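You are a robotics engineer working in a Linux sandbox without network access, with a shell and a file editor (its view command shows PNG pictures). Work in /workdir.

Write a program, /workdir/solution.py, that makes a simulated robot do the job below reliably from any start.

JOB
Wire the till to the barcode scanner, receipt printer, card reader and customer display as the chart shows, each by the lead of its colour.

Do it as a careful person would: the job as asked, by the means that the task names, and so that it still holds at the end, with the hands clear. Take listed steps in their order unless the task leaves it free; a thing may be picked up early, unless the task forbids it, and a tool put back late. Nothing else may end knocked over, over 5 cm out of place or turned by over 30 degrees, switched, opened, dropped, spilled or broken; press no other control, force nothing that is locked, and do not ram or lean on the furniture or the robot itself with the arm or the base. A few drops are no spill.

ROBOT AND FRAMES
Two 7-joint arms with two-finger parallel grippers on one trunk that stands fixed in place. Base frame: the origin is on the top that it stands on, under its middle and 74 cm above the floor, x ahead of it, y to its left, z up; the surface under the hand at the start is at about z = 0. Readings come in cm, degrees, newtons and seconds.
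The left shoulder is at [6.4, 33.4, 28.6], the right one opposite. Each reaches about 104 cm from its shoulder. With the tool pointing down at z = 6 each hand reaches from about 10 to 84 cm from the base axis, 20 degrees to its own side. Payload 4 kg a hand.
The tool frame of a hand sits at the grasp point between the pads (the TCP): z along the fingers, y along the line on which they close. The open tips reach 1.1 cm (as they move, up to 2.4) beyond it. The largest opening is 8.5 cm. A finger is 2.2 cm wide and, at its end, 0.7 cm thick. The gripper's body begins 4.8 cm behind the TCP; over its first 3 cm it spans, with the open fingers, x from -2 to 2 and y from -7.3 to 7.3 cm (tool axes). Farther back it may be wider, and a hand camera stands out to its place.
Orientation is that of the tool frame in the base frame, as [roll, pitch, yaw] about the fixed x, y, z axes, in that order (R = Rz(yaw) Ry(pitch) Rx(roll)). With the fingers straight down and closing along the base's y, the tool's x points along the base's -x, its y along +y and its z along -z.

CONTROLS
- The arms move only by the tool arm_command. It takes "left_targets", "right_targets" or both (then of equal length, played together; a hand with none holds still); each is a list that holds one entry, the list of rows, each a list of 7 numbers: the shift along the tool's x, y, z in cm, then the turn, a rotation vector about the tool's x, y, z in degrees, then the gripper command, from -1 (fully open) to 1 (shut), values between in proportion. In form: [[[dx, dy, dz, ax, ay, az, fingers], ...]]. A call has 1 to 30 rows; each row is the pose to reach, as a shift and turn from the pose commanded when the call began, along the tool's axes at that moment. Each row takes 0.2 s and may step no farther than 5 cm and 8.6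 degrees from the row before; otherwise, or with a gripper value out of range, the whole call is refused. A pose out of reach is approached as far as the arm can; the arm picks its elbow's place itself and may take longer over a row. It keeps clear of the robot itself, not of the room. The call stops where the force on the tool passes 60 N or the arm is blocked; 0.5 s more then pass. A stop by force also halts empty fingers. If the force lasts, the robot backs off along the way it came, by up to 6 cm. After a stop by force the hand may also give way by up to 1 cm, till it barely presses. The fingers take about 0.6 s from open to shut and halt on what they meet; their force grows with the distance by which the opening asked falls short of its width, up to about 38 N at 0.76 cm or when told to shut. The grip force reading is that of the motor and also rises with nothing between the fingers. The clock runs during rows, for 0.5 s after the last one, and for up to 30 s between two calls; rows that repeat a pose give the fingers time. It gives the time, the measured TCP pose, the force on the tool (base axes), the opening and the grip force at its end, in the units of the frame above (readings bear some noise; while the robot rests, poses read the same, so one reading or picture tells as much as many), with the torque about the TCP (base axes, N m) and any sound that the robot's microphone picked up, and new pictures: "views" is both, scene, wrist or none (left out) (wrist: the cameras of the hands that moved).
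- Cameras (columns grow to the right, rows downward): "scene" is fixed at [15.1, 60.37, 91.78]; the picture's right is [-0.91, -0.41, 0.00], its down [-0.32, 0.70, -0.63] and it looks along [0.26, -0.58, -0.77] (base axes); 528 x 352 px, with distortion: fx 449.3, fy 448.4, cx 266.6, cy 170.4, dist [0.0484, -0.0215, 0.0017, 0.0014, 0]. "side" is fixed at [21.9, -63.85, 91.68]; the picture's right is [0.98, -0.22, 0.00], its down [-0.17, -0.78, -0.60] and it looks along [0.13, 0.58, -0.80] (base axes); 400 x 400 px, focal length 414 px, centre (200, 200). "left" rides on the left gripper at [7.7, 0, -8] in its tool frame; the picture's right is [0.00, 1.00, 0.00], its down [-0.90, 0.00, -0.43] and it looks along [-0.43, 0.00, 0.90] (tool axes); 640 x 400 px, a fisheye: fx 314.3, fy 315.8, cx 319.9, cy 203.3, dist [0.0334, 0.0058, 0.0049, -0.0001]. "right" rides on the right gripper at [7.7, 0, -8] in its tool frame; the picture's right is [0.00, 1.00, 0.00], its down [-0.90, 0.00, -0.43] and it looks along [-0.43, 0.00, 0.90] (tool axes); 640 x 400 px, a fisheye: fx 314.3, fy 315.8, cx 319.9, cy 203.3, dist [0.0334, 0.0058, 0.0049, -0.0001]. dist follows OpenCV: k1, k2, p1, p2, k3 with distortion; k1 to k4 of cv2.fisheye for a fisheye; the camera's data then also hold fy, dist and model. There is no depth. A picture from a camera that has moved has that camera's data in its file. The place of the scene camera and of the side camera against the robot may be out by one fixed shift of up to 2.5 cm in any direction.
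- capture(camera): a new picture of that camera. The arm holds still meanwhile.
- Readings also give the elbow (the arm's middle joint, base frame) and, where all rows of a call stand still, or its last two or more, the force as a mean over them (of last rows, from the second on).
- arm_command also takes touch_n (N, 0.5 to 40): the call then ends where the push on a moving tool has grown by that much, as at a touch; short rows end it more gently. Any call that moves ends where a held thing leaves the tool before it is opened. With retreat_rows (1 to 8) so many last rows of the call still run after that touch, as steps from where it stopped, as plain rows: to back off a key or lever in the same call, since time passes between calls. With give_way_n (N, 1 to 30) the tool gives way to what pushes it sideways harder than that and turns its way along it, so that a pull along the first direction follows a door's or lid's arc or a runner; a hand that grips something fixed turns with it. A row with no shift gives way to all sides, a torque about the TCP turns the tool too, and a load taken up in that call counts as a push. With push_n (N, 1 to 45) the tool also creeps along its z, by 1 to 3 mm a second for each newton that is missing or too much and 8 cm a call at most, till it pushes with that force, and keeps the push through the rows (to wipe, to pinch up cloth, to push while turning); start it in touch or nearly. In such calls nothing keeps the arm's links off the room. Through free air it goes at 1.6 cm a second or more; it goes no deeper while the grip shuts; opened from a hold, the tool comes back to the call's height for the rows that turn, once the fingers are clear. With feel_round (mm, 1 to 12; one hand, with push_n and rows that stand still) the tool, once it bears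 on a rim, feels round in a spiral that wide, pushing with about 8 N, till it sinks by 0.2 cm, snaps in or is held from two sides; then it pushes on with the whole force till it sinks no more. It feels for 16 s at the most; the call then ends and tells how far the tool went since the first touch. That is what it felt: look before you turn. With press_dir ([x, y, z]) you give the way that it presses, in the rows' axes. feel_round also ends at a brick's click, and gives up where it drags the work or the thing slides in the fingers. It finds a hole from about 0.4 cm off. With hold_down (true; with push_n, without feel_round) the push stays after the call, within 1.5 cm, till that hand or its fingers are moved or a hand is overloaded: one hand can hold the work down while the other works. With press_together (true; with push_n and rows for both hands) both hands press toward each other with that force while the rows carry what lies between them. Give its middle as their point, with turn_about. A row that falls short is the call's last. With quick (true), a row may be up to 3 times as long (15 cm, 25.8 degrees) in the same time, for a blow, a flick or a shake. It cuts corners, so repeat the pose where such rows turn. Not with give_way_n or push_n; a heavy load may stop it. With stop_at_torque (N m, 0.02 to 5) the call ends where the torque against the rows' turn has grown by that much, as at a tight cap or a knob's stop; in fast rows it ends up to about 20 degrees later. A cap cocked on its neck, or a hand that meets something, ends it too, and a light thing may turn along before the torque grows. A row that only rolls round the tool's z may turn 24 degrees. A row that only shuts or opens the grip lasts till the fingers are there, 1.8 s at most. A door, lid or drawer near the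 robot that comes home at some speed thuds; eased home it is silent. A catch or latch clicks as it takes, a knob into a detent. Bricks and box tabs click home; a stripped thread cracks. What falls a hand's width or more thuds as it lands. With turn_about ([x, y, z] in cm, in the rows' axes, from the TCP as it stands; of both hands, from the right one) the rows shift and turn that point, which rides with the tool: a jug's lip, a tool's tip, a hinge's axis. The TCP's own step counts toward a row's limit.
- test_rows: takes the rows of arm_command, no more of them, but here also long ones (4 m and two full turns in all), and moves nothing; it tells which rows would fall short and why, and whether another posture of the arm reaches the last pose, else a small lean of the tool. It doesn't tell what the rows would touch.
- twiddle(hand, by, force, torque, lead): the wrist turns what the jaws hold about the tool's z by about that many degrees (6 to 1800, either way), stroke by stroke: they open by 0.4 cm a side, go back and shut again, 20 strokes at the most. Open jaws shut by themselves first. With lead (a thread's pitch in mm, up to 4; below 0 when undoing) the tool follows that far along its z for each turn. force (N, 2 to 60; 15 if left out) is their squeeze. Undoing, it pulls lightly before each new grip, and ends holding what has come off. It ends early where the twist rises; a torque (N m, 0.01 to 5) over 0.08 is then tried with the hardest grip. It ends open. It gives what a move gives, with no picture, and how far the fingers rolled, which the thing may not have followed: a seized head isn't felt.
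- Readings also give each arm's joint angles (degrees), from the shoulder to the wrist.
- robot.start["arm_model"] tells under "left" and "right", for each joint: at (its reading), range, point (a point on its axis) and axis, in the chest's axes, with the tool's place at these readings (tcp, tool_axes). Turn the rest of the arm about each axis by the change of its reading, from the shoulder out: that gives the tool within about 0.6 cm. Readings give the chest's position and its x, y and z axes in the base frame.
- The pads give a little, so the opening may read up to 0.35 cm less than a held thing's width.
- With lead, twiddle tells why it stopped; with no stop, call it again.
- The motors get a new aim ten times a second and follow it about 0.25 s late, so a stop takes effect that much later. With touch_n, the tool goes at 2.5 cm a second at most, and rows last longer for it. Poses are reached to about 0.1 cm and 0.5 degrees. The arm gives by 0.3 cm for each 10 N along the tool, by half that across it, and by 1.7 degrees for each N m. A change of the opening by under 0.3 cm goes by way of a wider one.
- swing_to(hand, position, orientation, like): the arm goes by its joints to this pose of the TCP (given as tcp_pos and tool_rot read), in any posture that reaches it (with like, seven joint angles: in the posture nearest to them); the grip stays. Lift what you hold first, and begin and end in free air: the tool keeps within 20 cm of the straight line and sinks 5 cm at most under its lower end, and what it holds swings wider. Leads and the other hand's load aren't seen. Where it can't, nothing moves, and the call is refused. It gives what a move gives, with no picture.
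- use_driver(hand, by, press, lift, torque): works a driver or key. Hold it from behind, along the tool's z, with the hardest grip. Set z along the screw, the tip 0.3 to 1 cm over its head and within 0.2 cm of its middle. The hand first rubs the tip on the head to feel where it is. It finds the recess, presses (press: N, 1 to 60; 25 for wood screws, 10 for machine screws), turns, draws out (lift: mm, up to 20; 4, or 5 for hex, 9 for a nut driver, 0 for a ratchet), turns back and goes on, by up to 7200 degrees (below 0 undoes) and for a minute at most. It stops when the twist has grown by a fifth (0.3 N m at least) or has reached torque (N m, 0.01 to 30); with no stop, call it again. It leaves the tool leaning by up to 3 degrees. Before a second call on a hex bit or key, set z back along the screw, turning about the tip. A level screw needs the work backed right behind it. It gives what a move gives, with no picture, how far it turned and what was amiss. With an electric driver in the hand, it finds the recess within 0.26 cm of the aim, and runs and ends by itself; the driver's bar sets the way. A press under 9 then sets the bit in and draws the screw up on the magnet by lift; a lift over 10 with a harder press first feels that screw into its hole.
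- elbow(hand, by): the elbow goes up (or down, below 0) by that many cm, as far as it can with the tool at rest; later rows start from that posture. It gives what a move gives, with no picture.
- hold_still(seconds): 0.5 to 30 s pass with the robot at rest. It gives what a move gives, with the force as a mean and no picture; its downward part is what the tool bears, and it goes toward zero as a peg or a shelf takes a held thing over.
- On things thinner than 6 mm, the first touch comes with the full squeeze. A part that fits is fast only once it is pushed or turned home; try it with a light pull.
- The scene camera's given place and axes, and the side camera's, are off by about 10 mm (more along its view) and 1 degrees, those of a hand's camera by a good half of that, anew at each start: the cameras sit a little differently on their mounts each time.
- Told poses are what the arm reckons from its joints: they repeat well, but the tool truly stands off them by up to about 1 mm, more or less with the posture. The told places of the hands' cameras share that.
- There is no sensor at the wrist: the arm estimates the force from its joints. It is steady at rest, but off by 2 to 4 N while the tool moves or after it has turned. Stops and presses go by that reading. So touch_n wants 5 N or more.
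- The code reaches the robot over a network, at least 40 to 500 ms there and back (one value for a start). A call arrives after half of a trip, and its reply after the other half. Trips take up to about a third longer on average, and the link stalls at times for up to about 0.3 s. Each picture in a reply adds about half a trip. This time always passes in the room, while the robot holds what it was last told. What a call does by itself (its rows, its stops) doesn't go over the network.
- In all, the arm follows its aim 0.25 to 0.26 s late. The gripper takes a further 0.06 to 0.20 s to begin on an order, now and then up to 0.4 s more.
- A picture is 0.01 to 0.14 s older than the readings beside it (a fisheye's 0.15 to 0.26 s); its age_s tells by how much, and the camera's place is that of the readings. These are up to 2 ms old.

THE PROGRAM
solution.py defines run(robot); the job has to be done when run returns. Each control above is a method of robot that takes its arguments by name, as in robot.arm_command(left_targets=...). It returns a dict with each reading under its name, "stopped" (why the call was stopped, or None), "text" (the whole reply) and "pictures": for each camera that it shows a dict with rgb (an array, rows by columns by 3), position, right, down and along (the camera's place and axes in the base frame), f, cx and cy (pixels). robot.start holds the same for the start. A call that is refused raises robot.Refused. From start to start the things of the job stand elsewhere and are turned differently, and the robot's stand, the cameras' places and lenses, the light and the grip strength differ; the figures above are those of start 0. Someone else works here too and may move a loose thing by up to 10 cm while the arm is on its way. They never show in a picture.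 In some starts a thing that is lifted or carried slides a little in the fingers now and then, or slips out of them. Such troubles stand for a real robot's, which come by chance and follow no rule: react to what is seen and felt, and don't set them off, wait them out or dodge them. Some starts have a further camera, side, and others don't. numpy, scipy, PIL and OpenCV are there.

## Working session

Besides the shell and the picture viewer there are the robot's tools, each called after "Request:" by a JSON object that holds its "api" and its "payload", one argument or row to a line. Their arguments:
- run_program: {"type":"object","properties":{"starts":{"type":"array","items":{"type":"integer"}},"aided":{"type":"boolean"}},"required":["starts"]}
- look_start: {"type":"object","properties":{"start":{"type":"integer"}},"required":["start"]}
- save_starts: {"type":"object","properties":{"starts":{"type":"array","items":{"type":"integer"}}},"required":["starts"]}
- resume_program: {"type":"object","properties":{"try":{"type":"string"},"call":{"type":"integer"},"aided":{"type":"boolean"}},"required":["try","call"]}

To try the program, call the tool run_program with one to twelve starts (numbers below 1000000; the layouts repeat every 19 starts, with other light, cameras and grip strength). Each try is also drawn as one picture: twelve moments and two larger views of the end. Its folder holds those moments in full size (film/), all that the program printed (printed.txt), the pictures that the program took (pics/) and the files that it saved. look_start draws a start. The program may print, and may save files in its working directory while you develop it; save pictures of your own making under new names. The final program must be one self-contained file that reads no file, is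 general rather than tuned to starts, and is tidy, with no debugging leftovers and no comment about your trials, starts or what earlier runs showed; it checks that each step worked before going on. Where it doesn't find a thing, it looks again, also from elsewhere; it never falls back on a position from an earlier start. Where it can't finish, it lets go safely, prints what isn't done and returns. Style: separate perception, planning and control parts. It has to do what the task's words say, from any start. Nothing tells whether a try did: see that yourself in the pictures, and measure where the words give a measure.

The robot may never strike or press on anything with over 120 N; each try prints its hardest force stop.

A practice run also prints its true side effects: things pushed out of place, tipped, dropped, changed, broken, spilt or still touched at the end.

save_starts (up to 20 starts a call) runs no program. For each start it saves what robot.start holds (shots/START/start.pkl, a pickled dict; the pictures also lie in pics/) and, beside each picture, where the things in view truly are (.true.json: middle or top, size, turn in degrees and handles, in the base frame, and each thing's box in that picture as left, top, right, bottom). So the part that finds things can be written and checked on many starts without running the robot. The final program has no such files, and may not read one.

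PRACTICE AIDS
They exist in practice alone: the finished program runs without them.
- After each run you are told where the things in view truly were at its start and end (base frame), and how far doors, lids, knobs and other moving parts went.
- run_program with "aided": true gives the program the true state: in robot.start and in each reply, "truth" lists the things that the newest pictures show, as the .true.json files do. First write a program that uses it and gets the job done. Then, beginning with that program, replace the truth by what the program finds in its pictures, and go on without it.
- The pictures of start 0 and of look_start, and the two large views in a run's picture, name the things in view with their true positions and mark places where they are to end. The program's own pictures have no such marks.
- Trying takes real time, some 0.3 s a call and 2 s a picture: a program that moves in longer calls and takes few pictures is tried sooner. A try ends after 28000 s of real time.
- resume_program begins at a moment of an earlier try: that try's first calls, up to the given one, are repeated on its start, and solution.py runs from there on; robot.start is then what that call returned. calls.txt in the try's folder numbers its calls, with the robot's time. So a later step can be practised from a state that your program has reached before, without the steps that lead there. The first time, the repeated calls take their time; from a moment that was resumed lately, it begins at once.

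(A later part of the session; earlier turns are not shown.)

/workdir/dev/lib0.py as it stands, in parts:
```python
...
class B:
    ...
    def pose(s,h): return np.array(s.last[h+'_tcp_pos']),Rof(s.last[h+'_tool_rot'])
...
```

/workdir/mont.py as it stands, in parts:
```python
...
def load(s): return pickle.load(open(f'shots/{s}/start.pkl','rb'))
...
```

View /tmp/a.png

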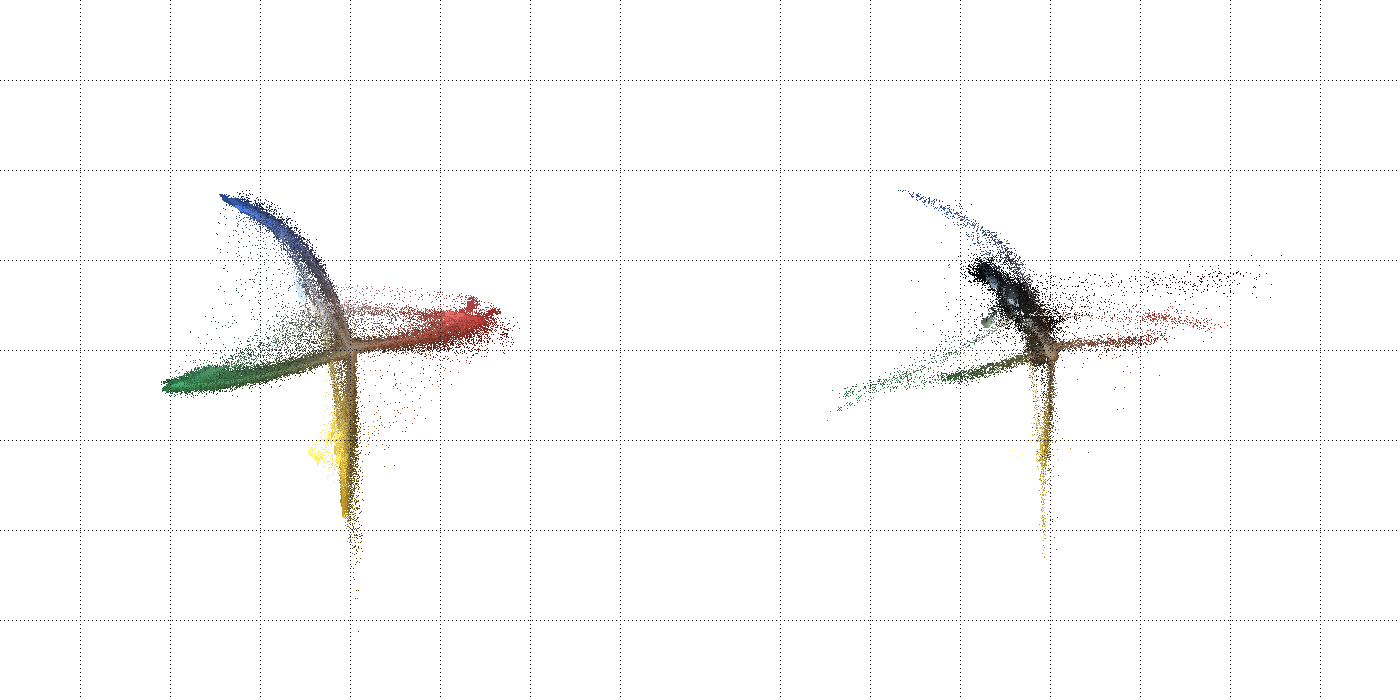

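```bash
mkdir -p /workdir/src; cd /workdir; cat > src/a_head.py <<'E'
"""Wire a till to its four devices with the coloured leads that lie in front of them.

Lengths are in cm, angles in degrees, forces in N. A heading is a direction on the desk,
counted from the base's x toward its y.
"""
from dataclasses import dataclass, field, replace
from functools import cached_property
from itertools import permutations, product

import cv2
import numpy as np
from scipy import ndimage
from scipy.optimize import least_squares
from scipy.spatial.transform import Rotation
from scipy.special import ndtr

HANDS = ("left", "right")
UP = np.array([0.0, 0.0, 1.0])


# ======================================================================================
# Geometry and the parts' dimensions
# ======================================================================================

@dataclass(frozen=True)
class Shape:
    """A type of plug and its hole. The plug's origin is the middle of its body, x toward the tip."""
    length: float
    width: float
    height: float
    tip: float
    hole: tuple
    round: bool = False


FLAT = Shape(2.6, 1.7, 1.1, 1.2, (1.33, 0.58))
BLOCK = Shape(2.6, 1.6, 1.4, 1.5, (1.32, 0.92))
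BARREL = Shape(2.8, 1.2, 1.2, 1.0, (0.68, 0.68), round=True)
SHAPES = {"red": FLAT, "yellow": FLAT, "blue": BLOCK, "green": BARREL}
COLOURS = tuple(SHAPES)
BOOT = (1.0, 0.38, 0.28)        # strain relief: length, radius at the body and at the cable
CABLE_RADIUS = 0.2
SOCKET_HEIGHT = 2.8
PLATE = (3.22, 2.49)
STRIPE = (3.4, 0.62, -1.78)     # a device's colour stripe: width, height, middle under the hole
PAD_HALF = 1.1


def wrap(angle):
    return (np.asarray(angle, float) + 180.0) % 360.0 - 180.0


def ahead(heading):
    return np.array([np.cos(np.radians(heading)), np.sin(np.radians(heading)), 0.0])


def leftward(heading):
    return ahead(heading + 90.0)


def turn(rotvec):
    return Rotation.from_rotvec(rotvec, degrees=True).as_matrix()


def grid(*axes):
    return np.stack(np.meshgrid(*axes, indexing="ij"), -1).reshape(-1, len(axes))


@dataclass(frozen=True)
class Pose:
    """A frame: its origin p and its axes as the columns of R."""
    p: np.ndarray
    R: np.ndarray

    def __matmul__(self, other):
        return Pose(self.p + self.R @ other.p, self.R @ other.R)

    def inverse(self):
        return Pose(-self.R.T @ self.p, self.R.T)

    def carry(self, points):
        return np.asarray(points) @ self.R.T + self.p

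    def local(self, points):
        return (np.asarray(points) - self.p) @ self.R

    def shifted(self, by):
        return Pose(self.p + by, self.R)

    def nudged(self, step):
        """Moved by a shift and a rotation vector, both in the frame's own axes."""
        return self @ Pose(np.asarray(step[:3], float), turn(step[3:]))

    def step_to(self, other):
        d = self.inverse() @ other
        return np.r_[d.p, Rotation.from_matrix(d.R).as_rotvec(degrees=True)]

    @property
    def heading(self):
        return float(np.degrees(np.arctan2(self.R[1, 0], self.R[0, 0])))


def level_pose(p, heading):
    return Pose(np.asarray(p, float), turn([0.0, 0.0, heading]))


def tool_pose(p, heading, lean=0.0):
    """Fingers down (leant forward by lean), with the camera behind them looking along heading."""
    return Pose(np.asarray(p, float), turn([0.0, 0.0, heading]) @ turn([0.0, 180.0 - lean, 0.0]))


def tool_heading(pose):
    return float(wrap(pose.heading + 180.0))


def finger_reach(opening):
    """How far the finger tips stand beyond the TCP; they swing on links."""
    link = 5.715
    return 2.35 - link + np.sqrt(link ** 2 - (opening / 2 - 0.6) ** 2)

E
cat > src/b_view.py <<'E'

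# ======================================================================================
# Perception: pictures
# ======================================================================================

def remap(image, uv):
    """The image's values at any array of pixel places; zero outside."""
    flat = np.asarray(uv, np.float32).reshape(-1, 2)
    rows = -(-len(flat) // 4096)
    padded = np.zeros((rows * 4096, 2), np.float32)
    padded[:len(flat)] = flat
    out = cv2.remap(image, padded.reshape(rows, 4096, 2), None, cv2.INTER_LINEAR)
    return out.reshape(-1, *image.shape[2:])[:len(flat)].reshape(*uv.shape[:-1], *image.shape[2:])


def blur(image, sigma):
    return cv2.GaussianBlur(np.asarray(image, np.float32), (0, 0), sigma)


class Lens:
    """A hand camera's fisheye."""

    def __init__(self, picture):
        self.f = np.array([picture["f"], picture.get("fy", picture["f"])], float)
        self.c = np.array([picture["cx"], picture["cy"]], float)
        self.k = np.r_[np.asarray(picture.get("dist", np.zeros(4)), float)[3::-1], 1.0]

    def project(self, points):
        r = np.hypot(points[..., 0], points[..., 1]) + 1e-9
        angle = np.arctan2(r, points[..., 2])
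        return points[..., :2] * (angle * np.polyval(self.k, angle ** 2) / r)[..., None] * self.f + self.c

    def rays(self, uv):
        xy = (np.asarray(uv, float) - self.c) / self.f
        r = np.linalg.norm(xy, axis=-1) + 1e-9
        angle = r
        for _ in range(6):
            angle = r / np.polyval(self.k, angle ** 2)
        return np.concatenate([xy * (np.sin(angle) / r)[..., None], np.cos(angle)[..., None]], -1)


def told_camera(picture):
    axes = np.column_stack([picture["right"], picture["down"], picture["along"]])
    return Pose(np.asarray(picture["position"], float), Rotation.from_matrix(axes).as_matrix())


def log_chroma(rgb):
    logs = np.log(blur(rgb, 0.7) + 8.0)
    return logs[..., [0, 2]] - logs[..., 1:2]


def desk_chroma(pictures):
    """The chroma of the brown desk, against which all colours are judged."""
    c = np.concatenate([log_chroma(p["rgb"])[::3, ::3].reshape(-1, 2) for p in pictures])
    brown = c[(c[:, 0] > 0.05) & (c[:, 1] < -0.08) & (c[:, 0] - c[:, 1] > 0.22) & (c[:, 1] > -0.65)]
    middle = np.median(brown, axis=0)
    return np.median(brown[np.linalg.norm(brown - middle, axis=1) < 0.12], axis=0)


def colourfulness(chroma):
    """For each lead colour: about 1 on that colour, 0 on the desk, on greys and on other colours."""
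    u, v = chroma[..., 0], chroma[..., 1]
    raw = {"red": (u - 0.08 - 0.6 * np.maximum(-v, 0.0) - np.maximum(v - 0.35, 0.0)) / 0.45,
           "yellow": (-v - 0.06 - np.maximum(np.abs(u) - 0.15, 0.0)) / 0.45,
           "green": (-u - 0.12 - 1.1 * np.maximum(v + 0.05, 0.0)) / 0.55,
           "blue": np.minimum((v - 0.6 * u - 0.6) / 0.4, (-u - 0.1) / 0.2)}
    return {name: np.clip(value, 0.0, 1.5).astype(np.float32) for name, value in raw.items()}


@dataclass
class Camera:
    """What is known of one hand's camera: its told and its true place in the tool frame."""
    lens: Lens
    told: Pose
    true: Pose
    desk: np.ndarray


class View:
    """A hand camera's picture, with the camera's true place in the base frame."""

    def __init__(self, picture, camera, opening):
        self.rgb = np.asarray(picture["rgb"], np.float32)
        self.camera, self.opening = camera, opening
        self.tool = told_camera(picture) @ camera.told.inverse()
        self.pose = self.tool @ camera.true

    def project(self, points):
        return self.camera.lens.project(self.pose.local(points))

    def rays(self, uv):
        return self.camera.lens.rays(uv) @ self.pose.R.T

    def sample(self, image, points):
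        return remap(image, self.project(points))

    def distance(self, point):
        return float(np.linalg.norm(point - self.pose.p))

    def sees(self, points):
        return self.sample(self.free, points) > 0.99

    @cached_property
    def chroma(self):
        return log_chroma(self.rgb) - self.camera.desk.astype(np.float32)

    @cached_property
    def colour(self):
        return colourfulness(self.chroma)

    @cached_property
    def light(self):
        return np.log(self.rgb.mean(axis=2) + 8.0)

    @cached_property
    def free(self):
        """1 where the picture shows the room, 0 where it shows the hand's own fingers."""
        mask = np.zeros(self.rgb.shape[:2], np.uint8)
        mask[2:-2, 2:-2] = 1
        half, tip = self.opening / 2, finger_reach(self.opening)
        boxes = [((-1.1, 1.1), (half, half + 0.8), (tip - 3.8, tip)),
                 ((-0.8, 0.8), (half + 0.7, half + 1.5), (tip - 3.8, tip - 0.2)),
                 ((-1.4, 1.4), (half + 0.15, half + 3.5), (tip - 5.2, tip - 3.3)),
                 ((-2.0, 2.0), (min(half, 1.0) + 0.3, 7.3), (-8.0, tip - 5.6))]
        for (xs, ys, zs), side in product(boxes, (-1, 1)):
            corners = grid(np.linspace(*xs, 3), side * np.linspace(*ys, 5), np.linspace(*zs, 3))
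            uv = self.camera.lens.project(self.camera.true.local(corners))
            cv2.fillConvexPoly(mask, cv2.convexHull(np.round(uv * 16).astype(np.int32)), 0, shift=4)
        return mask.astype(np.float32)


def find_edges(image, uv, normals, reach):
    """Along each normal, the offset of the strongest fall of the image, and its steepness."""
    steps = np.arange(-reach, reach + 0.01, 0.5)
    profile = remap(image, uv[:, None] + steps[None, :, None] * normals[:, None])
    fall = -ndimage.gaussian_filter1d(profile, 1.5, axis=1, order=1, mode="nearest") * 2.0
    best = np.argmax((fall * (1.0 - 0.4 * np.abs(steps) / reach))[:, 1:-1], axis=1) + 1
    a, b, c = (fall[np.arange(len(uv)), best + k] for k in (-1, 0, 1))
    between = np.clip(0.5 * (a - c) / np.minimum(a - 2 * b + c, -1e-9), -1.0, 1.0)
    return steps[best] + 0.5 * between, b


# ======================================================================================
# Perception: where the hand cameras sit, from the edges of the open fingers
# ======================================================================================

# Edges of the open finger on the tool's +y side: from, to, and the way from light to dark.
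FINGER_EDGES = (((-1.1, 4.27, -2.0), (-1.1, 4.39, 0.8), (0, 1, 0)),
                ((-0.6, 4.33, 1.08), (0.6, 4.31, 1.08), (0, 1, 0)),
                ((1.1, 4.32, 0.86), (1.1, 4.9, 0.86), (0, 0, -1)),
                ((1.1, 4.47, -2.3), (1.1, 4.51, 0.6), (0, -1, 0)),
                ((1.1, 4.97, -2.3), (1.1, 4.99, -1.1), (0, 1, 0)))


def finger_edge_points():
    """Points on both fingers' edges, with the edges' directions and their dark sides."""
    parts = []
    for (a, b, dark), side in product(FINGER_EDGES, (-1, 1)):
        a, b, dark = (np.array(v, float) * (1, side, 1) for v in (a, b, dark))
        count = max(6, int(8 * np.linalg.norm(b - a)))
        parts.append(np.stack(np.broadcast_arrays(np.linspace(a, b, count), b - a, dark)))
    return np.concatenate(parts, axis=1)


def calibrate_camera(shots):
    """The Camera from (picture, tool pose) pairs taken with the fingers wide open; None if unsure."""
    pictures = [picture for picture, _ in shots]
    lens = Lens(pictures[0])
    mounts = [tool.inverse() @ told_camera(picture) for picture, tool in shots]
    told = Pose(np.mean([m.p for m in mounts], axis=0),
                Rotation.from_matrix([m.R for m in mounts]).mean().as_matrix())
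    light = np.mean([np.log(p["rgb"].mean(axis=2) + 8.0) for p in pictures], axis=0).astype(np.float32)
    points, along, dark = finger_edge_points()

    def image_edges(step):
        mount = told.nudged(step)
        uv, uv_along, uv_dark = (lens.project(mount.local(points + 0.01 * d)) for d in (0.0, along, dark))
        normals = (uv_along - uv)[:, ::-1] * (1, -1)
        normals *= np.sign(np.sum(normals * (uv_dark - uv), axis=1))[:, None]
        return uv, normals / np.linalg.norm(normals, axis=1)[:, None]

    step = np.zeros(6)
    for span, pitch, sigma in ((2.2, 0.2, 2.5), (0.3, 0.06, 1.3)):
        shifts = step[:3] + grid(*[np.arange(-span, span + 0.01, pitch)] * 3)
        uv = lens.project(told.local(points[::2])[None] - shifts[:, None])
        normals = image_edges(step)[1][::2] * sigma
        soft = blur(light, sigma)
        fall = remap(soft, uv - normals) - remap(soft, uv + normals)
        step[:3] = shifts[np.argmax(np.tanh(fall / 0.2).mean(axis=1))]
    spread = np.array([1.0, 1.0, 1.0, 0.25, 0.25, 0.25])
    for reach in (5.0, 3.0, 2.0):
        uv, normals = image_edges(step)
        offsets, steepness = find_edges(light, uv, normals, reach)
        found, weight = uv + offsets[:, None] * normals, np.clip(steepness / 0.06, 0.0, 1.0)

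        def misses(s):
            return np.sum((lens.project(told.nudged(s).local(points)) - found) * normals, axis=1)

        step = least_squares(lambda s: np.r_[misses(s) * weight, 0.4 * s / spread], step,
                             loss="soft_l1", f_scale=0.4).x
    if np.mean((np.abs(misses(step)) < 0.8) & (weight > 0.5)) < 0.6:
        return None
    return Camera(lens, told, told.nudged(step), desk_chroma(pictures))

E
cat > dev/build.sh <<'E'
#!/bin/bash
cd /workdir; cat src/[a-y]_*.py > dev/sol.py
E
chmod +x dev/build.sh; dev/build.sh
cat > dev/tcal.py <<'E'
import sys,pickle,time; sys.path[:0]=['dev']
from sol import *; import sol
def tp(r,h): return Pose(np.array(r[h+'_tcp_pos']),Rotation.from_euler('xyz',r[h+'_tool_rot'],degrees=True).as_matrix())
if __name__=='__main__':
    L=pickle.load(open('runs/003_start0/log.pkl','rb')); S=[(r['pictures']['left'],tp(r,'left')) for r in L if r.get('pictures') and 'left' in r['pictures'] and r['left_width']>8.5]
    t=time.time()
    for sub in (S,S[:3],S[3:6],S[6:9],S[:1]):
        c=calibrate_camera(sub); print(c and c.told.step_to(c.true).round(3))
    print(time.time()-t); A=[]
    for s in range(19):
        r=pickle.load(open(f'shots/{s}/start.pkl','rb'))
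        for h in HANDS:
            c=calibrate_camera([(r['pictures'][h],tp(r,h))])
            if c: A.append(c.told.step_to(c.true))
            else: print('fail',s,h)
    A=np.array(A); print(A.mean(0).round(2),A.std(0).round(2),np.abs(A).max(0).round(2))
E
python3 dev/tcal.py
```

```text
[-0.877  0.701  0.319  2.08   0.048  0.072]
[-0.86   0.7    0.311  2.024  0.047  0.071]
[-0.767  0.642  0.299  1.754 -0.322  0.56 ]
[-0.95   0.677  0.326  2.01   0.189  0.024]
[-0.873  0.689  0.311  2.012  0.065  0.103]
1.4503633975982666
[-0.09  0.39 -0.31  2.14  0.05 -0.03] [0.33 0.34 0.68 0.54 0.29 0.49] [0.87 1.11 1.45 3.31 0.78 1.66]
```

```bash
cd /workdir; cat > dev/tcal2.py <<'E'
import sys,pickle,time; sys.path[:0]=['dev']
from tcal import *
L=pickle.load(open('runs/003_start0/log.pkl','rb')); S=[(r['pictures']['left'],tp(r,'left')) for r in L if r.get('pictures') and 'left' in r['pictures'] and r['left_width']>8.5]
c=calibrate_camera(S); true=c.told.nudged([-0.845,0.323,0.49,-0.038,0.09,0.035])
light=np.mean([np.log(p['rgb'].mean(2)+8.) for p,_ in S],0).astype(np.float32)
for a,b,d in FINGER_EDGES:
    for side in(-1,1):
        A,B,D=(np.array(v,float)*(1,side,1) for v in(a,b,d)); X=np.linspace(A,B,9)
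        uv,ua,ud=(c.lens.project(true.local(X+0.01*k)) for k in(0,B-A,D)); n=(ua-uv)[:,::-1]*(1,-1); n*=np.sign((n*(ud-uv)).sum(1))[:,None]; n/=np.linalg.norm(n,axis=1)[:,None]
        o,s=find_edges(light,uv,n,5); print(a,side,(o*0.01/((ud-uv)*n).sum(1)).round(2),s.mean().round(2))
E
python3 dev/tcal2.py
```

```text
(-1.1, 4.27, -2.0) -1 [ 0.02  0.01 -0.02 -0.03 -0.04 -0.05 -0.07 -0.08 -0.1 ] 0.21
(-1.1, 4.27, -2.0) 1 [0.11 0.09 0.08 0.06 0.05 0.03 0.02 0.   0.  ] 0.33
(-0.6, 4.33, 1.08) -1 [-0.08 -0.08 -0.07 -0.08 -0.06 -0.06 -0.07 -0.06 -0.06] 0.31
(-0.6, 4.33, 1.08) 1 [-0.01 -0.02 -0.02 -0.01 -0.01 -0.   -0.01 -0.    0.01] 0.35
(1.1, 4.32, 0.86) -1 [-0.01 -0.02  0.03  0.26  0.    0.02  0.04  0.05  0.06] 0.12
(1.1, 4.32, 0.86) 1 [0.   0.01 0.01 0.06 0.18 0.26 0.01 0.01 0.01] 0.18
(1.1, 4.47, -2.3) -1 [0.03 0.03 0.03 0.04 0.05 0.05 0.05 0.05 0.07] 0.34
(1.1, 4.47, -2.3) 1 [-0.07 -0.07 -0.06 -0.06 -0.05 -0.04 -0.03 -0.03 -0.02] 0.34
(1.1, 4.97, -2.3) -1 [ 0.    0.   -0.01 -0.   -0.01 -0.01 -0.01 -0.01 -0.01] 0.38
(1.1, 4.97, -2.3) 1 [0.1  0.1  0.1  0.09 0.09 0.08 0.09 0.09 0.07] 0.41
```

```bash
cd /workdir; python3 - <<'E'
s=open('src/b_view.py').read()
i=s.index('FINGER_EDGES = ('); j=s.index('def finger_edge_points')
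s=s[:i]+'''FINGER_EDGES = (((-1.1, 4.335, -2.0), (-1.1, 4.335, 0.8), (0, 1, 0)),
                ((-0.6, 4.285, 1.08), (0.6, 4.28, 1.08), (0, 1, 0)),
                ((1.1, 4.31, 0.87), (1.1, 4.42, 0.87), (0, 0, -1)),
                ((1.1, 4.49, -2.3), (1.1, 4.49, 0.6), (0, -1, 0)),
                ((1.1, 5.02, -2.3), (1.1, 5.02, -1.1), (0, 1, 0)))


'''+s[j:]
open('src/b_view.py','w').write(s)
E
dev/build.sh; python3 dev/tcal2.py; python3 dev/tcal.py
```

```text
(-1.1, 4.335, -2.0) -1 [-0.04 -0.04 -0.05 -0.05 -0.05 -0.04 -0.04 -0.04 -0.04] 0.21
(-1.1, 4.335, -2.0) 1 [0.05 0.04 0.05 0.04 0.05 0.04 0.05 0.04 0.06] 0.34
(-0.6, 4.285, 1.08) -1 [-0.03 -0.04 -0.02 -0.03 -0.03 -0.03 -0.04 -0.02 -0.03] 0.31
(-0.6, 4.285, 1.08) 1 [0.04 0.02 0.03 0.02 0.03 0.04 0.02 0.03 0.04] 0.35
(1.1, 4.31, 0.87) -1 [ 0.    0.   -0.   -0.   -0.   -0.01 -0.01 -0.01  0.  ] 0.35
(1.1, 4.31, 0.87) 1 [0.01 0.01 0.01 0.01 0.01 0.01 0.01 0.02 0.02] 0.33
(1.1, 4.49, -2.3) -1 [0.05 0.05 0.04 0.05 0.05 0.04 0.04 0.04 0.05] 0.34
(1.1, 4.49, -2.3) 1 [-0.05 -0.05 -0.05 -0.05 -0.05 -0.04 -0.04 -0.04 -0.04] 0.35
(1.1, 5.02, -2.3) -1 [-0.05 -0.05 -0.05 -0.05 -0.05 -0.05 -0.04 -0.05 -0.04] 0.38
(1.1, 5.02, -2.3) 1 [0.05 0.05 0.05 0.05 0.05 0.05 0.05 0.05 0.04] 0.4
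[-0.925  0.33   0.497  0.001  0.282  0.026]
[-0.904  0.336  0.486 -0.017  0.265  0.025]
[-0.934  0.318  0.515  0.065  0.302  0.022]
[-0.978  0.313  0.498 -0.016  0.344  0.03 ]
[-0.917  0.332  0.489  0.014  0.274  0.037]
1.3456461429595947
[-0.1  -0.01 -0.13 -0.01  0.13 -0.01] [0.34 0.36 0.68 0.41 0.35 0.37] [0.91 0.64 1.24 1.59 1.14 0.76]
```

```bash
cd /workdir; cat > src/c_sockets.py <<'E'

# ======================================================================================
# Perception: sockets and their labels
# ======================================================================================

@dataclass
class Socket:
    """A socket: the middle of its hole, and the heading along which a plug goes in."""
    p: np.ndarray
    heading: float
    shape: Shape
    stripe: str = None          # the colour under a device's socket; the till's have none
    error: float = np.inf       # how unsure the place is
    views: list = field(default_factory=list, repr=False)

    def face(self, u, v):
        """Points of the front, u to the right of the hole and v above it."""
        return self.p - np.asarray(u)[..., None] * leftward(self.heading) + np.asarray(v)[..., None] * UP


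def face_hits(view, rays, p, heading):
    """Where rays meet the upright plane through p: to the right of p and above it."""
    normal = ahead(heading)
    hits = view.pose.p - p + rays * ((p - view.pose.p) @ normal / np.maximum(rays @ normal, 1e-3))[:, None]
    return -hits @ leftward(heading), hits[:, 2]


def face_pattern(shape, u, v, soft):
    """How much of each point is plate, hole and stripe, with the edges softened as in a picture."""
    def box(width, height, middle=0.0):
        return ((ndtr((u + width / 2) / soft[0]) - ndtr((u - width / 2) / soft[0]))
                * (ndtr((v - middle + height / 2) / soft[1]) - ndtr((v - middle - height / 2) / soft[1])))

    if shape.round:
        r = np.hypot(u, v) + 1e-6
        hole = ndtr((shape.hole[0] / 2 - r) / (np.hypot(soft[0] * u, soft[1] * v) / r + 1e-6))
    else:
        hole = box(*shape.hole)
    return box(*PLATE), hole, box(*STRIPE)


class FacePatch:
    """The pixels of one view round a socket, to be explained by the socket's pattern."""

    def __init__(self, view, socket, us, vs, usable):
        uv = view.project(socket.face(*grid(np.linspace(*us, 5), np.linspace(*vs, 5)).T))
        size = np.array(view.rgb.shape[1::-1])
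        low, high = np.clip(uv.min(0), 0, size).astype(int), np.clip(uv.max(0) + 1, 0, size).astype(int)
        pixels = grid(np.arange(low[0], high[0]), np.arange(low[1], high[1]))
        rays = view.rays(pixels)
        u, v = face_hits(view, rays, socket.p, socket.heading)
        inside = (u > us[0]) & (u < us[1]) & (v > vs[0]) & (v < vs[1])
        keep = inside & (usable[pixels[:, 1], pixels[:, 0]] > 0.99)
        self.view, self.rays, self.u, self.v = view, rays[keep], u[keep], v[keep]
        self.rgb = view.rgb[pixels[keep, 1], pixels[keep, 0]].astype(float)
        self.share = keep.sum() / max(inside.sum(), 1)
        per_cm = view.project(socket.face([0.1, 0.0], [0.0, 0.1])) - view.project(socket.p)
        self.soft = 0.1 / np.linalg.norm(per_cm, axis=1)
        self.weight = np.ones(len(self.rays))

    def explain(self, p, heading, shape):
        """The best colours of body, plate, hole and stripe, and what they leave unexplained."""
        plate, hole, stripe = face_pattern(shape, *face_hits(self.view, self.rays, p, heading), self.soft)
        body, plate = 1.0 - plate - stripe, plate - hole
        basis = np.column_stack([body, plate, hole, stripe, body * self.u, body * self.v,
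                                 plate * self.u, plate * self.v, plate * self.u ** 2 / 3])
        weighted = basis * self.weight[:, None]
        colours = np.linalg.solve(weighted.T @ basis + 1e-3 * np.eye(basis.shape[1]), weighted.T @ self.rgb)
        return colours[:4], self.rgb - basis @ colours

    def misfit(self, p, heading, shape):
        return self.explain(p, heading, shape)[1].mean(axis=1) * np.sqrt(self.weight)

    def reweigh(self, p, heading, shape):
        size = np.linalg.norm(self.explain(p, heading, shape)[1], axis=1)
        self.weight = 1.0 / (1.0 + (size / (3.5 * np.median(size) + 1.0)) ** 2)

    def contrast(self, p, heading, shape):
        """How much darker than the plate the hole is: as a ratio, and against the unexplained rest."""
        colours, rest = self.explain(p, heading, shape)
        plate, hole = colours[1].mean(), colours[2].mean()
        near = (np.abs(self.u) < 1.9) & (np.abs(self.v) < 1.4)
        noise = np.sqrt(np.average(rest.mean(axis=1) ** 2, weights=self.weight * near + 1e-9))
        return hole / max(plate, 1.0), (plate - hole) / max(noise, 1.0)


def fit_face(patches, socket, spread, rounds=2):
    """The socket moved to fit the patches; spread says how far it may be off (x, y, z, heading)."""
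    def placed(step):
        return socket.p + step[:3], socket.heading + step[3], socket.shape

    def misfit(step):
        return np.concatenate([patch.misfit(*placed(step)) / 12.0 for patch in patches] + [step / spread])

    step = np.zeros(4)
    for _ in range(rounds):
        for patch in patches:
            patch.reweigh(*placed(step))
        step = least_squares(misfit, step, x_scale=[0.1, 0.1, 0.1, 3.0], method="lm", max_nfev=60).x
    return replace(socket, p=placed(step)[0], heading=float(placed(step)[1]))


def stripe_colour(view, colours):
    logs = np.log(np.maximum(colours[3], 0.0) + 8.0)
    strength = colourfulness(logs[[0, 2]] - logs[1] - view.camera.desk)
    name = max(strength, key=strength.get)
    distinct = np.linalg.norm(colours[3] / colours[3].sum() - colours[0] / colours[0].sum()) > 0.08
    return name if strength[name] > 0.2 and distinct else None


def measure_socket(view, guess):
    """The socket near a guess, with its type and stripe; None if the view shows none there."""
    socket = guess
    for attempt in range(2):
        patch = FacePatch(view, socket, (-2.1, 2.1), (-2.4, 1.42), view.free)
        if patch.share < 0.7 or len(patch.rays) < 120:
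            return None
        shape = min((FLAT, BLOCK, BARREL), key=lambda s: np.abs(patch.misfit(socket.p, socket.heading, s)).sum())
        socket = replace(socket, p=np.r_[socket.p[:2], SOCKET_HEIGHT], shape=shape)
        socket = fit_face([patch], socket, np.array([2.0, 2.0, 0.03, 30.0]))
        ratio, clarity = patch.contrast(socket.p, socket.heading, shape)
        if ratio > 0.72 or clarity < (4.5, 6.5)[attempt] or np.linalg.norm(socket.p - guess.p) > 1.2:
            return None
    colours = patch.explain(socket.p, socket.heading, shape)[0]
    stripe = stripe_colour(view, colours)
    if stripe is None and colours[0].mean() > 0.75 * colours[1].mean():
        return None
    error = 0.3 * np.hypot(*patch.soft) / patch.share ** 2 * (1.0 + 10.0 / clarity)
    return replace(socket, stripe=stripe, error=error, views=[view])


def socket_guesses(view, count=24):
    """Dark spots on grey that look most like a socket when taken to be at the sockets' height."""
    pitch, span = 0.12, np.arange(-45.0, 45.0, 0.12)
    plane = np.dstack([*np.meshgrid(view.pose.p[0] + span, view.pose.p[1] + span, indexing="ij"),
                       np.full((len(span),) * 2, SOCKET_HEIGHT)])
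    uv = view.project(plane)
    light = remap(view.light, uv)
    spot = blur(light, 0.6 / pitch) - blur(light, 0.2 / pitch)
    peaks = (spot == ndimage.maximum_filter(spot, 11)) & (spot > 0.05) & (remap(view.free, uv) > 0.99)
    spots = plane[peaks]
    grey = np.linalg.norm(view.sample(blur(view.chroma, 3.0), spots) + view.camera.desk, axis=1) < 0.3
    spots = spots[grey & (np.linalg.norm(spots - view.pose.p, axis=1) < 55.0)]
    if not len(spots):
        return []
    u, v = grid(np.arange(-2.0, 2.01, 0.25), np.arange(-2.25, 1.41, 0.2)).T
    bearing = np.degrees(np.arctan2(*(spots - view.pose.p)[:, 1::-1].T))
    best = [(-1.0, None)] * len(spots)
    for skew in np.arange(-63.0, 64.0, 9.0):
        headings = np.radians(bearing + skew)
        right = np.column_stack([np.sin(headings), -np.cos(headings), np.zeros(len(spots))])
        rgb = view.sample(view.rgb, spots[:, None] + u[:, None] * right[:, None] + v[:, None] * UP)
        for shape in (FLAT, BLOCK, BARREL):
            plate, hole, stripe = face_pattern(shape, u, v, (0.13, 0.2))
            basis = np.column_stack([1.0 - plate - stripe, plate - hole, hole, stripe, u, v])
            colours = np.linalg.pinv(basis) @ rgb
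            rest = (rgb - basis @ colours).mean(axis=2).std(axis=1)
            score = (colours[:, 1] - colours[:, 2]).mean(axis=1) / (rest + 2.0)
            best = [(s, Socket(p, b + skew, shape)) if s > old[0] else old
                    for s, p, b, old in zip(score, spots, bearing, best)]
    return [guess for score, guess in sorted(best, key=lambda b: -b[0])[:count] if score > 2.5]


def find_sockets(view):
    return [s for s in (measure_socket(view, guess) for guess in socket_guesses(view)) if s is not None]


def label_of(socket):
    """The word over a socket as an upright little picture, light on dark, from the best view of it."""
    u, v = np.meshgrid(np.arange(-2.8, 2.81, 0.06), np.arange(2.8, 1.34, -0.06))
    points = socket.face(u, v)

    def worth(view):
        per_cm = view.project(socket.face([0.1, 0.0], [2.0, 2.1])) - view.project(socket.face(0.0, 2.0))
        return abs(np.linalg.det(per_cm)) * view.sees(points).mean() ** 4

    view = max(socket.views, key=worth)
    word, seen = view.sample(view.light, points), view.sees(points)
    if not seen.any():
        return np.zeros(u.shape, np.float32)
    word = np.where(seen, word - np.median(word[seen]), 0.0)
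    return ink(word * np.sign(np.sum(word[6:-6] ** 3)))


def ink(word):
    """A word's picture with the shading taken out, fit for comparing."""
    return blur(word, 1.2) - blur(word, 6.0)


def likeness(a, b):
    """How alike two words' pictures are, from -1 to 1, allowing for a small shift."""
    return float(cv2.matchTemplate(a, b[3:-3, 5:-5], cv2.TM_CCOEFF_NORMED).max())

E
dev/build.sh
cat > dev/util.py <<'E'
import sys,pickle,time; sys.path[:0]=['dev']
from sol import *
def tp(r,h): return Pose(np.array(r[h+'_tcp_pos']),Rotation.from_euler('xyz',r[h+'_tool_rot'],degrees=True).as_matrix())
def views(L,h,cam=None):
    R=[r for r in L if r.get('pictures') and h in r['pictures']]
    cam=cam or calibrate_camera([(r['pictures'][h],tp(r,h)) for r in R if r[h+'_width']>8.4][:6])
    V=[View(r['pictures'][h],cam,r[h+'_width']) for r in R]
    for v,r in zip(V,R): v.reply=r
    return V
def load(run): return pickle.load(open(f'runs/{run}/log.pkl','rb'))
NM={FLAT:'F',BLOCK:'B',BARREL:'O'}
E
cat > dev/tsock.py <<'E'
from util import *
L=load('003_start0')
for h in HANDS:
  for i,v in enumerate(views(L,h)):
    if h=='left' and i in(2,3,4,5,6): continue
    t=time.time(); S=find_sockets(v)
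    print(i,f'{time.time()-t:.1f}s',' | '.join(f"{s.p[0]:.2f} {s.p[1]:.2f} h{s.heading:.1f} {NM[s.shape]}{(s.stripe or '-')[0]} e{s.error:.2f}" for s in sorted(S,key=lambda s:-s.p[1])))
E
python3 dev/tsock.py
```

```text
0 4.9s 40.16 26.46 h5.5 Fr e0.11 | 42.90 12.64 h1.0 Fy e0.09 | 42.89 -1.27 h0.0 F- e0.09 | 42.89 -7.07 h0.0 B- e0.09 | 42.88 -12.87 h0.1 F- e0.08 | 42.89 -18.67 h-0.0 O- e0.11 | 40.44 -30.90 h-3.4 Bb e0.09
1 5.4s 42.93 -7.10 h0.1 B- e0.05
7 9.6s 43.03 -1.33 h1.0 F- e0.07 | 42.99 -7.18 h0.1 B- e0.06
8 5.8s 43.17 12.77 h0.4 Fy e0.07 | 43.04 -1.35 h0.5 F- e0.05 | 43.03 -7.18 h-0.3 B- e0.05 | 43.00 -13.00 h-0.4 F- e0.05 | 43.00 -18.82 h0.1 O- e0.05 | 40.49 -30.99 h-3.1 Bb e0.07
9 8.3s 42.94 12.51 h0.3 Fy e0.07 | 43.14 -1.30 h1.4 F- e0.05 | 43.14 -7.16 h0.3 B- e0.05 | 43.14 -7.16 h0.2 B- e0.05 | 43.19 -18.88 h-0.6 O- e0.08
10 6.7s 42.96 12.69 h0.9 Fy e0.05 | 42.90 -1.27 h0.0 F- e0.04 | 42.94 -7.08 h-0.1 B- e0.04 | 42.90 -12.85 h0.4 F- e0.05 | 42.92 -18.64 h0.4 O- e0.05
11 7.8s 42.84 -1.34 h0.4 F- e0.06 | 42.87 -7.12 h-0.1 B- e0.05 | 42.89 -12.91 h-0.1 F- e0.04 | 42.97 -18.72 h-0.2 O- e0.04 | 40.56 -31.04 h-3.2 Bb e0.05
12 6.7s 42.84 -1.29 h0.5 F- e0.08 | 42.87 -7.08 h0.0 B- e0.07 | 42.89 -12.88 h0.3 F- e0.06 | 42.93 -18.67 h-0.1 O- e0.05 | 40.57 -30.98 h-3.1 Bb e0.05
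13 8.0s 
14 5.1s 42.87 12.50 h-0.0 Fy e0.04 | 42.89 -1.31 h-0.3 F- e0.05 | 42.89 -7.12 h0.3 B- e0.06 | 42.85 -12.88 h0.1 F- e0.06 | 40.39 -30.83 h-3.2 Bb e0.15
15 4.2s 42.92 12.66 h0.2 Fy e0.07 | 42.90 -1.28 h0.2 F- e0.06 | 42.90 -7.08 h-0.3 B- e0.07 | 42.90 -12.87 h0.1 F- e0.07 | 42.91 -18.66 h0.1 O- e0.06 | 40.47 -30.85 h-3.1 Bb e0.08
16 4.9s 
17 6.3s 42.89 -7.09 h-0.1 B- e0.05 | 42.86 -12.88 h0.2 F- e0.05 | 42.85 -18.66 h-0.0 O- e0.06 | 40.41 -30.85 h-3.1 Bb e0.08 | 40.35 -43.61 h1.1 Og e0.13
18 5.7s 40.09 26.54 h5.5 Fr e0.13 | 42.83 12.64 h0.2 Fy e0.08 | 42.83 -1.24 h0.4 F- e0.06 | 42.88 -7.02 h-0.2 B- e0.05 | 42.91 -18.59 h0.6 O- e0.05
19 6.2s 43.07 -1.31 h0.4 F- e0.04 | 43.09 -7.15 h-0.4 B- e0.04
20 4.4s 42.96 12.79 h0.3 Fy e0.07 | 42.87 -7.05 h-0.1 B- e0.04 | 42.89 -12.85 h-0.4 F- e0.04 | 40.52 -31.01 h-3.5 Bb e0.07
21 4.5s 42.81 -12.92 h-0.0 F- e0.04 | 40.55 -31.09 h-3.3 Bb e0.05
22 5.0s 42.94 -12.89 h0.6 F- e0.06 | 40.54 -31.08 h-3.2 Bb e0.05
23 9.0s 40.18 26.23 h5.5 Fr e0.05 | 42.93 12.47 h0.1 Fy e0.04 | 42.90 -1.31 h0.2 F- e0.05 | 42.91 -7.09 h0.2 B- e0.06 | 42.85 -12.75 h0.2 F- e0.08
24 8.3s 42.88 12.47 h-0.3 Fy e0.04 | 42.93 -1.34 h-0.1 F- e0.04 | 42.93 -7.14 h0.4 B- e0.05
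25 6.2s 40.10 26.29 h5.7 Fr e0.09 | 42.81 -1.00 h0.4 F- e0.06
26 5.8s 40.14 26.19 h5.3 Fr e0.05 | 42.84 12.52 h0.0 Fy e0.08
27 12.1s 40.12 26.14 h5.5 Fr e0.06 | 42.88 12.42 h-0.0 Fy e0.04 | 42.89 -1.39 h0.0 F- e0.05
28 7.7s 40.18 26.39 h5.7 Fr e0.08 | 42.93 12.59 h0.2 Fy e0.06 | 21.65 4.14 h-135.1 Bb e0.56 | 42.86 -1.23 h-0.8 F- e0.07 | 40.41 -30.64 h-3.2 Bb e0.12
29 2.7s 42.86 12.56 h-1.1 Fy e0.13
0 5.0s 42.90 -18.42 h0.4 O- e0.08 | 40.45 -30.82 h-3.2 Bb e0.06 | 40.45 -43.77 h1.1 Og e0.04
1 3.3s 42.90 -6.89 h0.4 B- e0.08 | 42.91 -12.75 h0.3 F- e0.06 | 42.90 -18.60 h0.6 O- e0.07 | 40.51 -30.95 h-3.4 Bb e0.05 | 40.48 -43.92 h1.4 Og e0.05
2 2.8s 42.85 -6.99 h0.2 B- e0.05 | 42.83 -12.81 h0.3 F- e0.04 | 42.88 -18.63 h0.2 O- e0.04 | 40.48 -30.98 h-3.3 Bb e0.06
3 6.9s 42.78 -12.85 h0.4 F- e0.06 | 42.81 -18.64 h0.4 O- e0.05 | 40.44 -30.94 h-3.0 Bb e0.06 | 40.46 -43.94 h1.2 Og e0.05
```

```bash
cd /workdir; ls; ls src dev runs; wc -l src/*; cat src/a_head.py
```

```text
dev
mont.py
pics
runs
shots
solution.py
src
start0
truth.py
dev:
ba.py
ba2.py
build.sh
cam.py
col.py
crop.py
fing.py
fing2.py
kin.py
lib0.py
rect.py
show.py
sol.py
t1.py
tcal.py
tcal2.py
tsock.py
util.py

runs:
002_start0
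003_start0
004_start0
005_start0
006_start0

src:
a_head.py
b_view.py
c_sockets.py
  120 src/a_head.py
  204 src/b_view.py
  193 src/c_sockets.py
  517 total
"""Wire a till to its four devices with the coloured leads that lie in front of them.

Lengths are in cm, angles in degrees, forces in N. A heading is a direction on the desk,
counted from the base's x toward its y.
"""
from dataclasses import dataclass, field, replace
from functools import cached_property
from itertools import permutations, product

import cv2
import numpy as np
from scipy import ndimage
from scipy.optimize import least_squares
from scipy.spatial.transform import Rotation
from scipy.special import ndtr

HANDS = ("left", "right")
UP = np.array([0.0, 0.0, 1.0])


# ======================================================================================
# Geometry and the parts' dimensions
# ======================================================================================

@dataclass(frozen=True)
class Shape:
    """A type of plug and its hole. The plug's origin is the middle of its body, x toward the tip."""
    length: float
    width: float
    height: float
    tip: float
    hole: tuple
    round: bool = False


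FLAT = Shape(2.6, 1.7, 1.1, 1.2, (1.33, 0.58))
BLOCK = Shape(2.6, 1.6, 1.4, 1.5, (1.32, 0.92))
BARREL = Shape(2.8, 1.2, 1.2, 1.0, (0.68, 0.68), round=True)
SHAPES = {"red": FLAT, "yellow": FLAT, "blue": BLOCK, "green": BARREL}
COLOURS = tuple(SHAPES)
BOOT = (1.0, 0.38, 0.28)        # strain relief: length, radius at the body and at the cable
CABLE_RADIUS = 0.2
SOCKET_HEIGHT = 2.8
PLATE = (3.22, 2.49)
STRIPE = (3.4, 0.62, -1.78)     # a device's colour stripe: width, height, middle under the hole
PAD_HALF = 1.1


def wrap(angle):
    return (np.asarray(angle, float) + 180.0) % 360.0 - 180.0


def ahead(heading):
    return np.array([np.cos(np.radians(heading)), np.sin(np.radians(heading)), 0.0])


def leftward(heading):
    return ahead(heading + 90.0)


def turn(rotvec):
    return Rotation.from_rotvec(rotvec, degrees=True).as_matrix()


def grid(*axes):
    return np.stack(np.meshgrid(*axes, indexing="ij"), -1).reshape(-1, len(axes))


@dataclass(frozen=True)
class Pose:
    """A frame: its origin p and its axes as the columns of R."""
    p: np.ndarray
    R: np.ndarray

    def __matmul__(self, other):
        return Pose(self.p + self.R @ other.p, self.R @ other.R)

    def inverse(self):
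        return Pose(-self.R.T @ self.p, self.R.T)

    def carry(self, points):
        return np.asarray(points) @ self.R.T + self.p

    def local(self, points):
        return (np.asarray(points) - self.p) @ self.R

    def shifted(self, by):
        return Pose(self.p + by, self.R)

    def nudged(self, step):
        """Moved by a shift and a rotation vector, both in the frame's own axes."""
        return self @ Pose(np.asarray(step[:3], float), turn(step[3:]))

    def step_to(self, other):
        d = self.inverse() @ other
        return np.r_[d.p, Rotation.from_matrix(d.R).as_rotvec(degrees=True)]

    @property
    def heading(self):
        return float(np.degrees(np.arctan2(self.R[1, 0], self.R[0, 0])))


def level_pose(p, heading):
    return Pose(np.asarray(p, float), turn([0.0, 0.0, heading]))


def tool_pose(p, heading, lean=0.0):
    """Fingers down (leant forward by lean), with the camera behind them looking along heading."""
    return Pose(np.asarray(p, float), turn([0.0, 0.0, heading]) @ turn([0.0, 180.0 - lean, 0.0]))


def tool_heading(pose):
    return float(wrap(pose.heading + 180.0))


def finger_reach(opening):
    """How far the finger tips stand beyond the TCP; they swing on links."""
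    link = 5.715
    return 2.35 - link + np.sqrt(link ** 2 - (opening / 2 - 0.6) ** 2)
```

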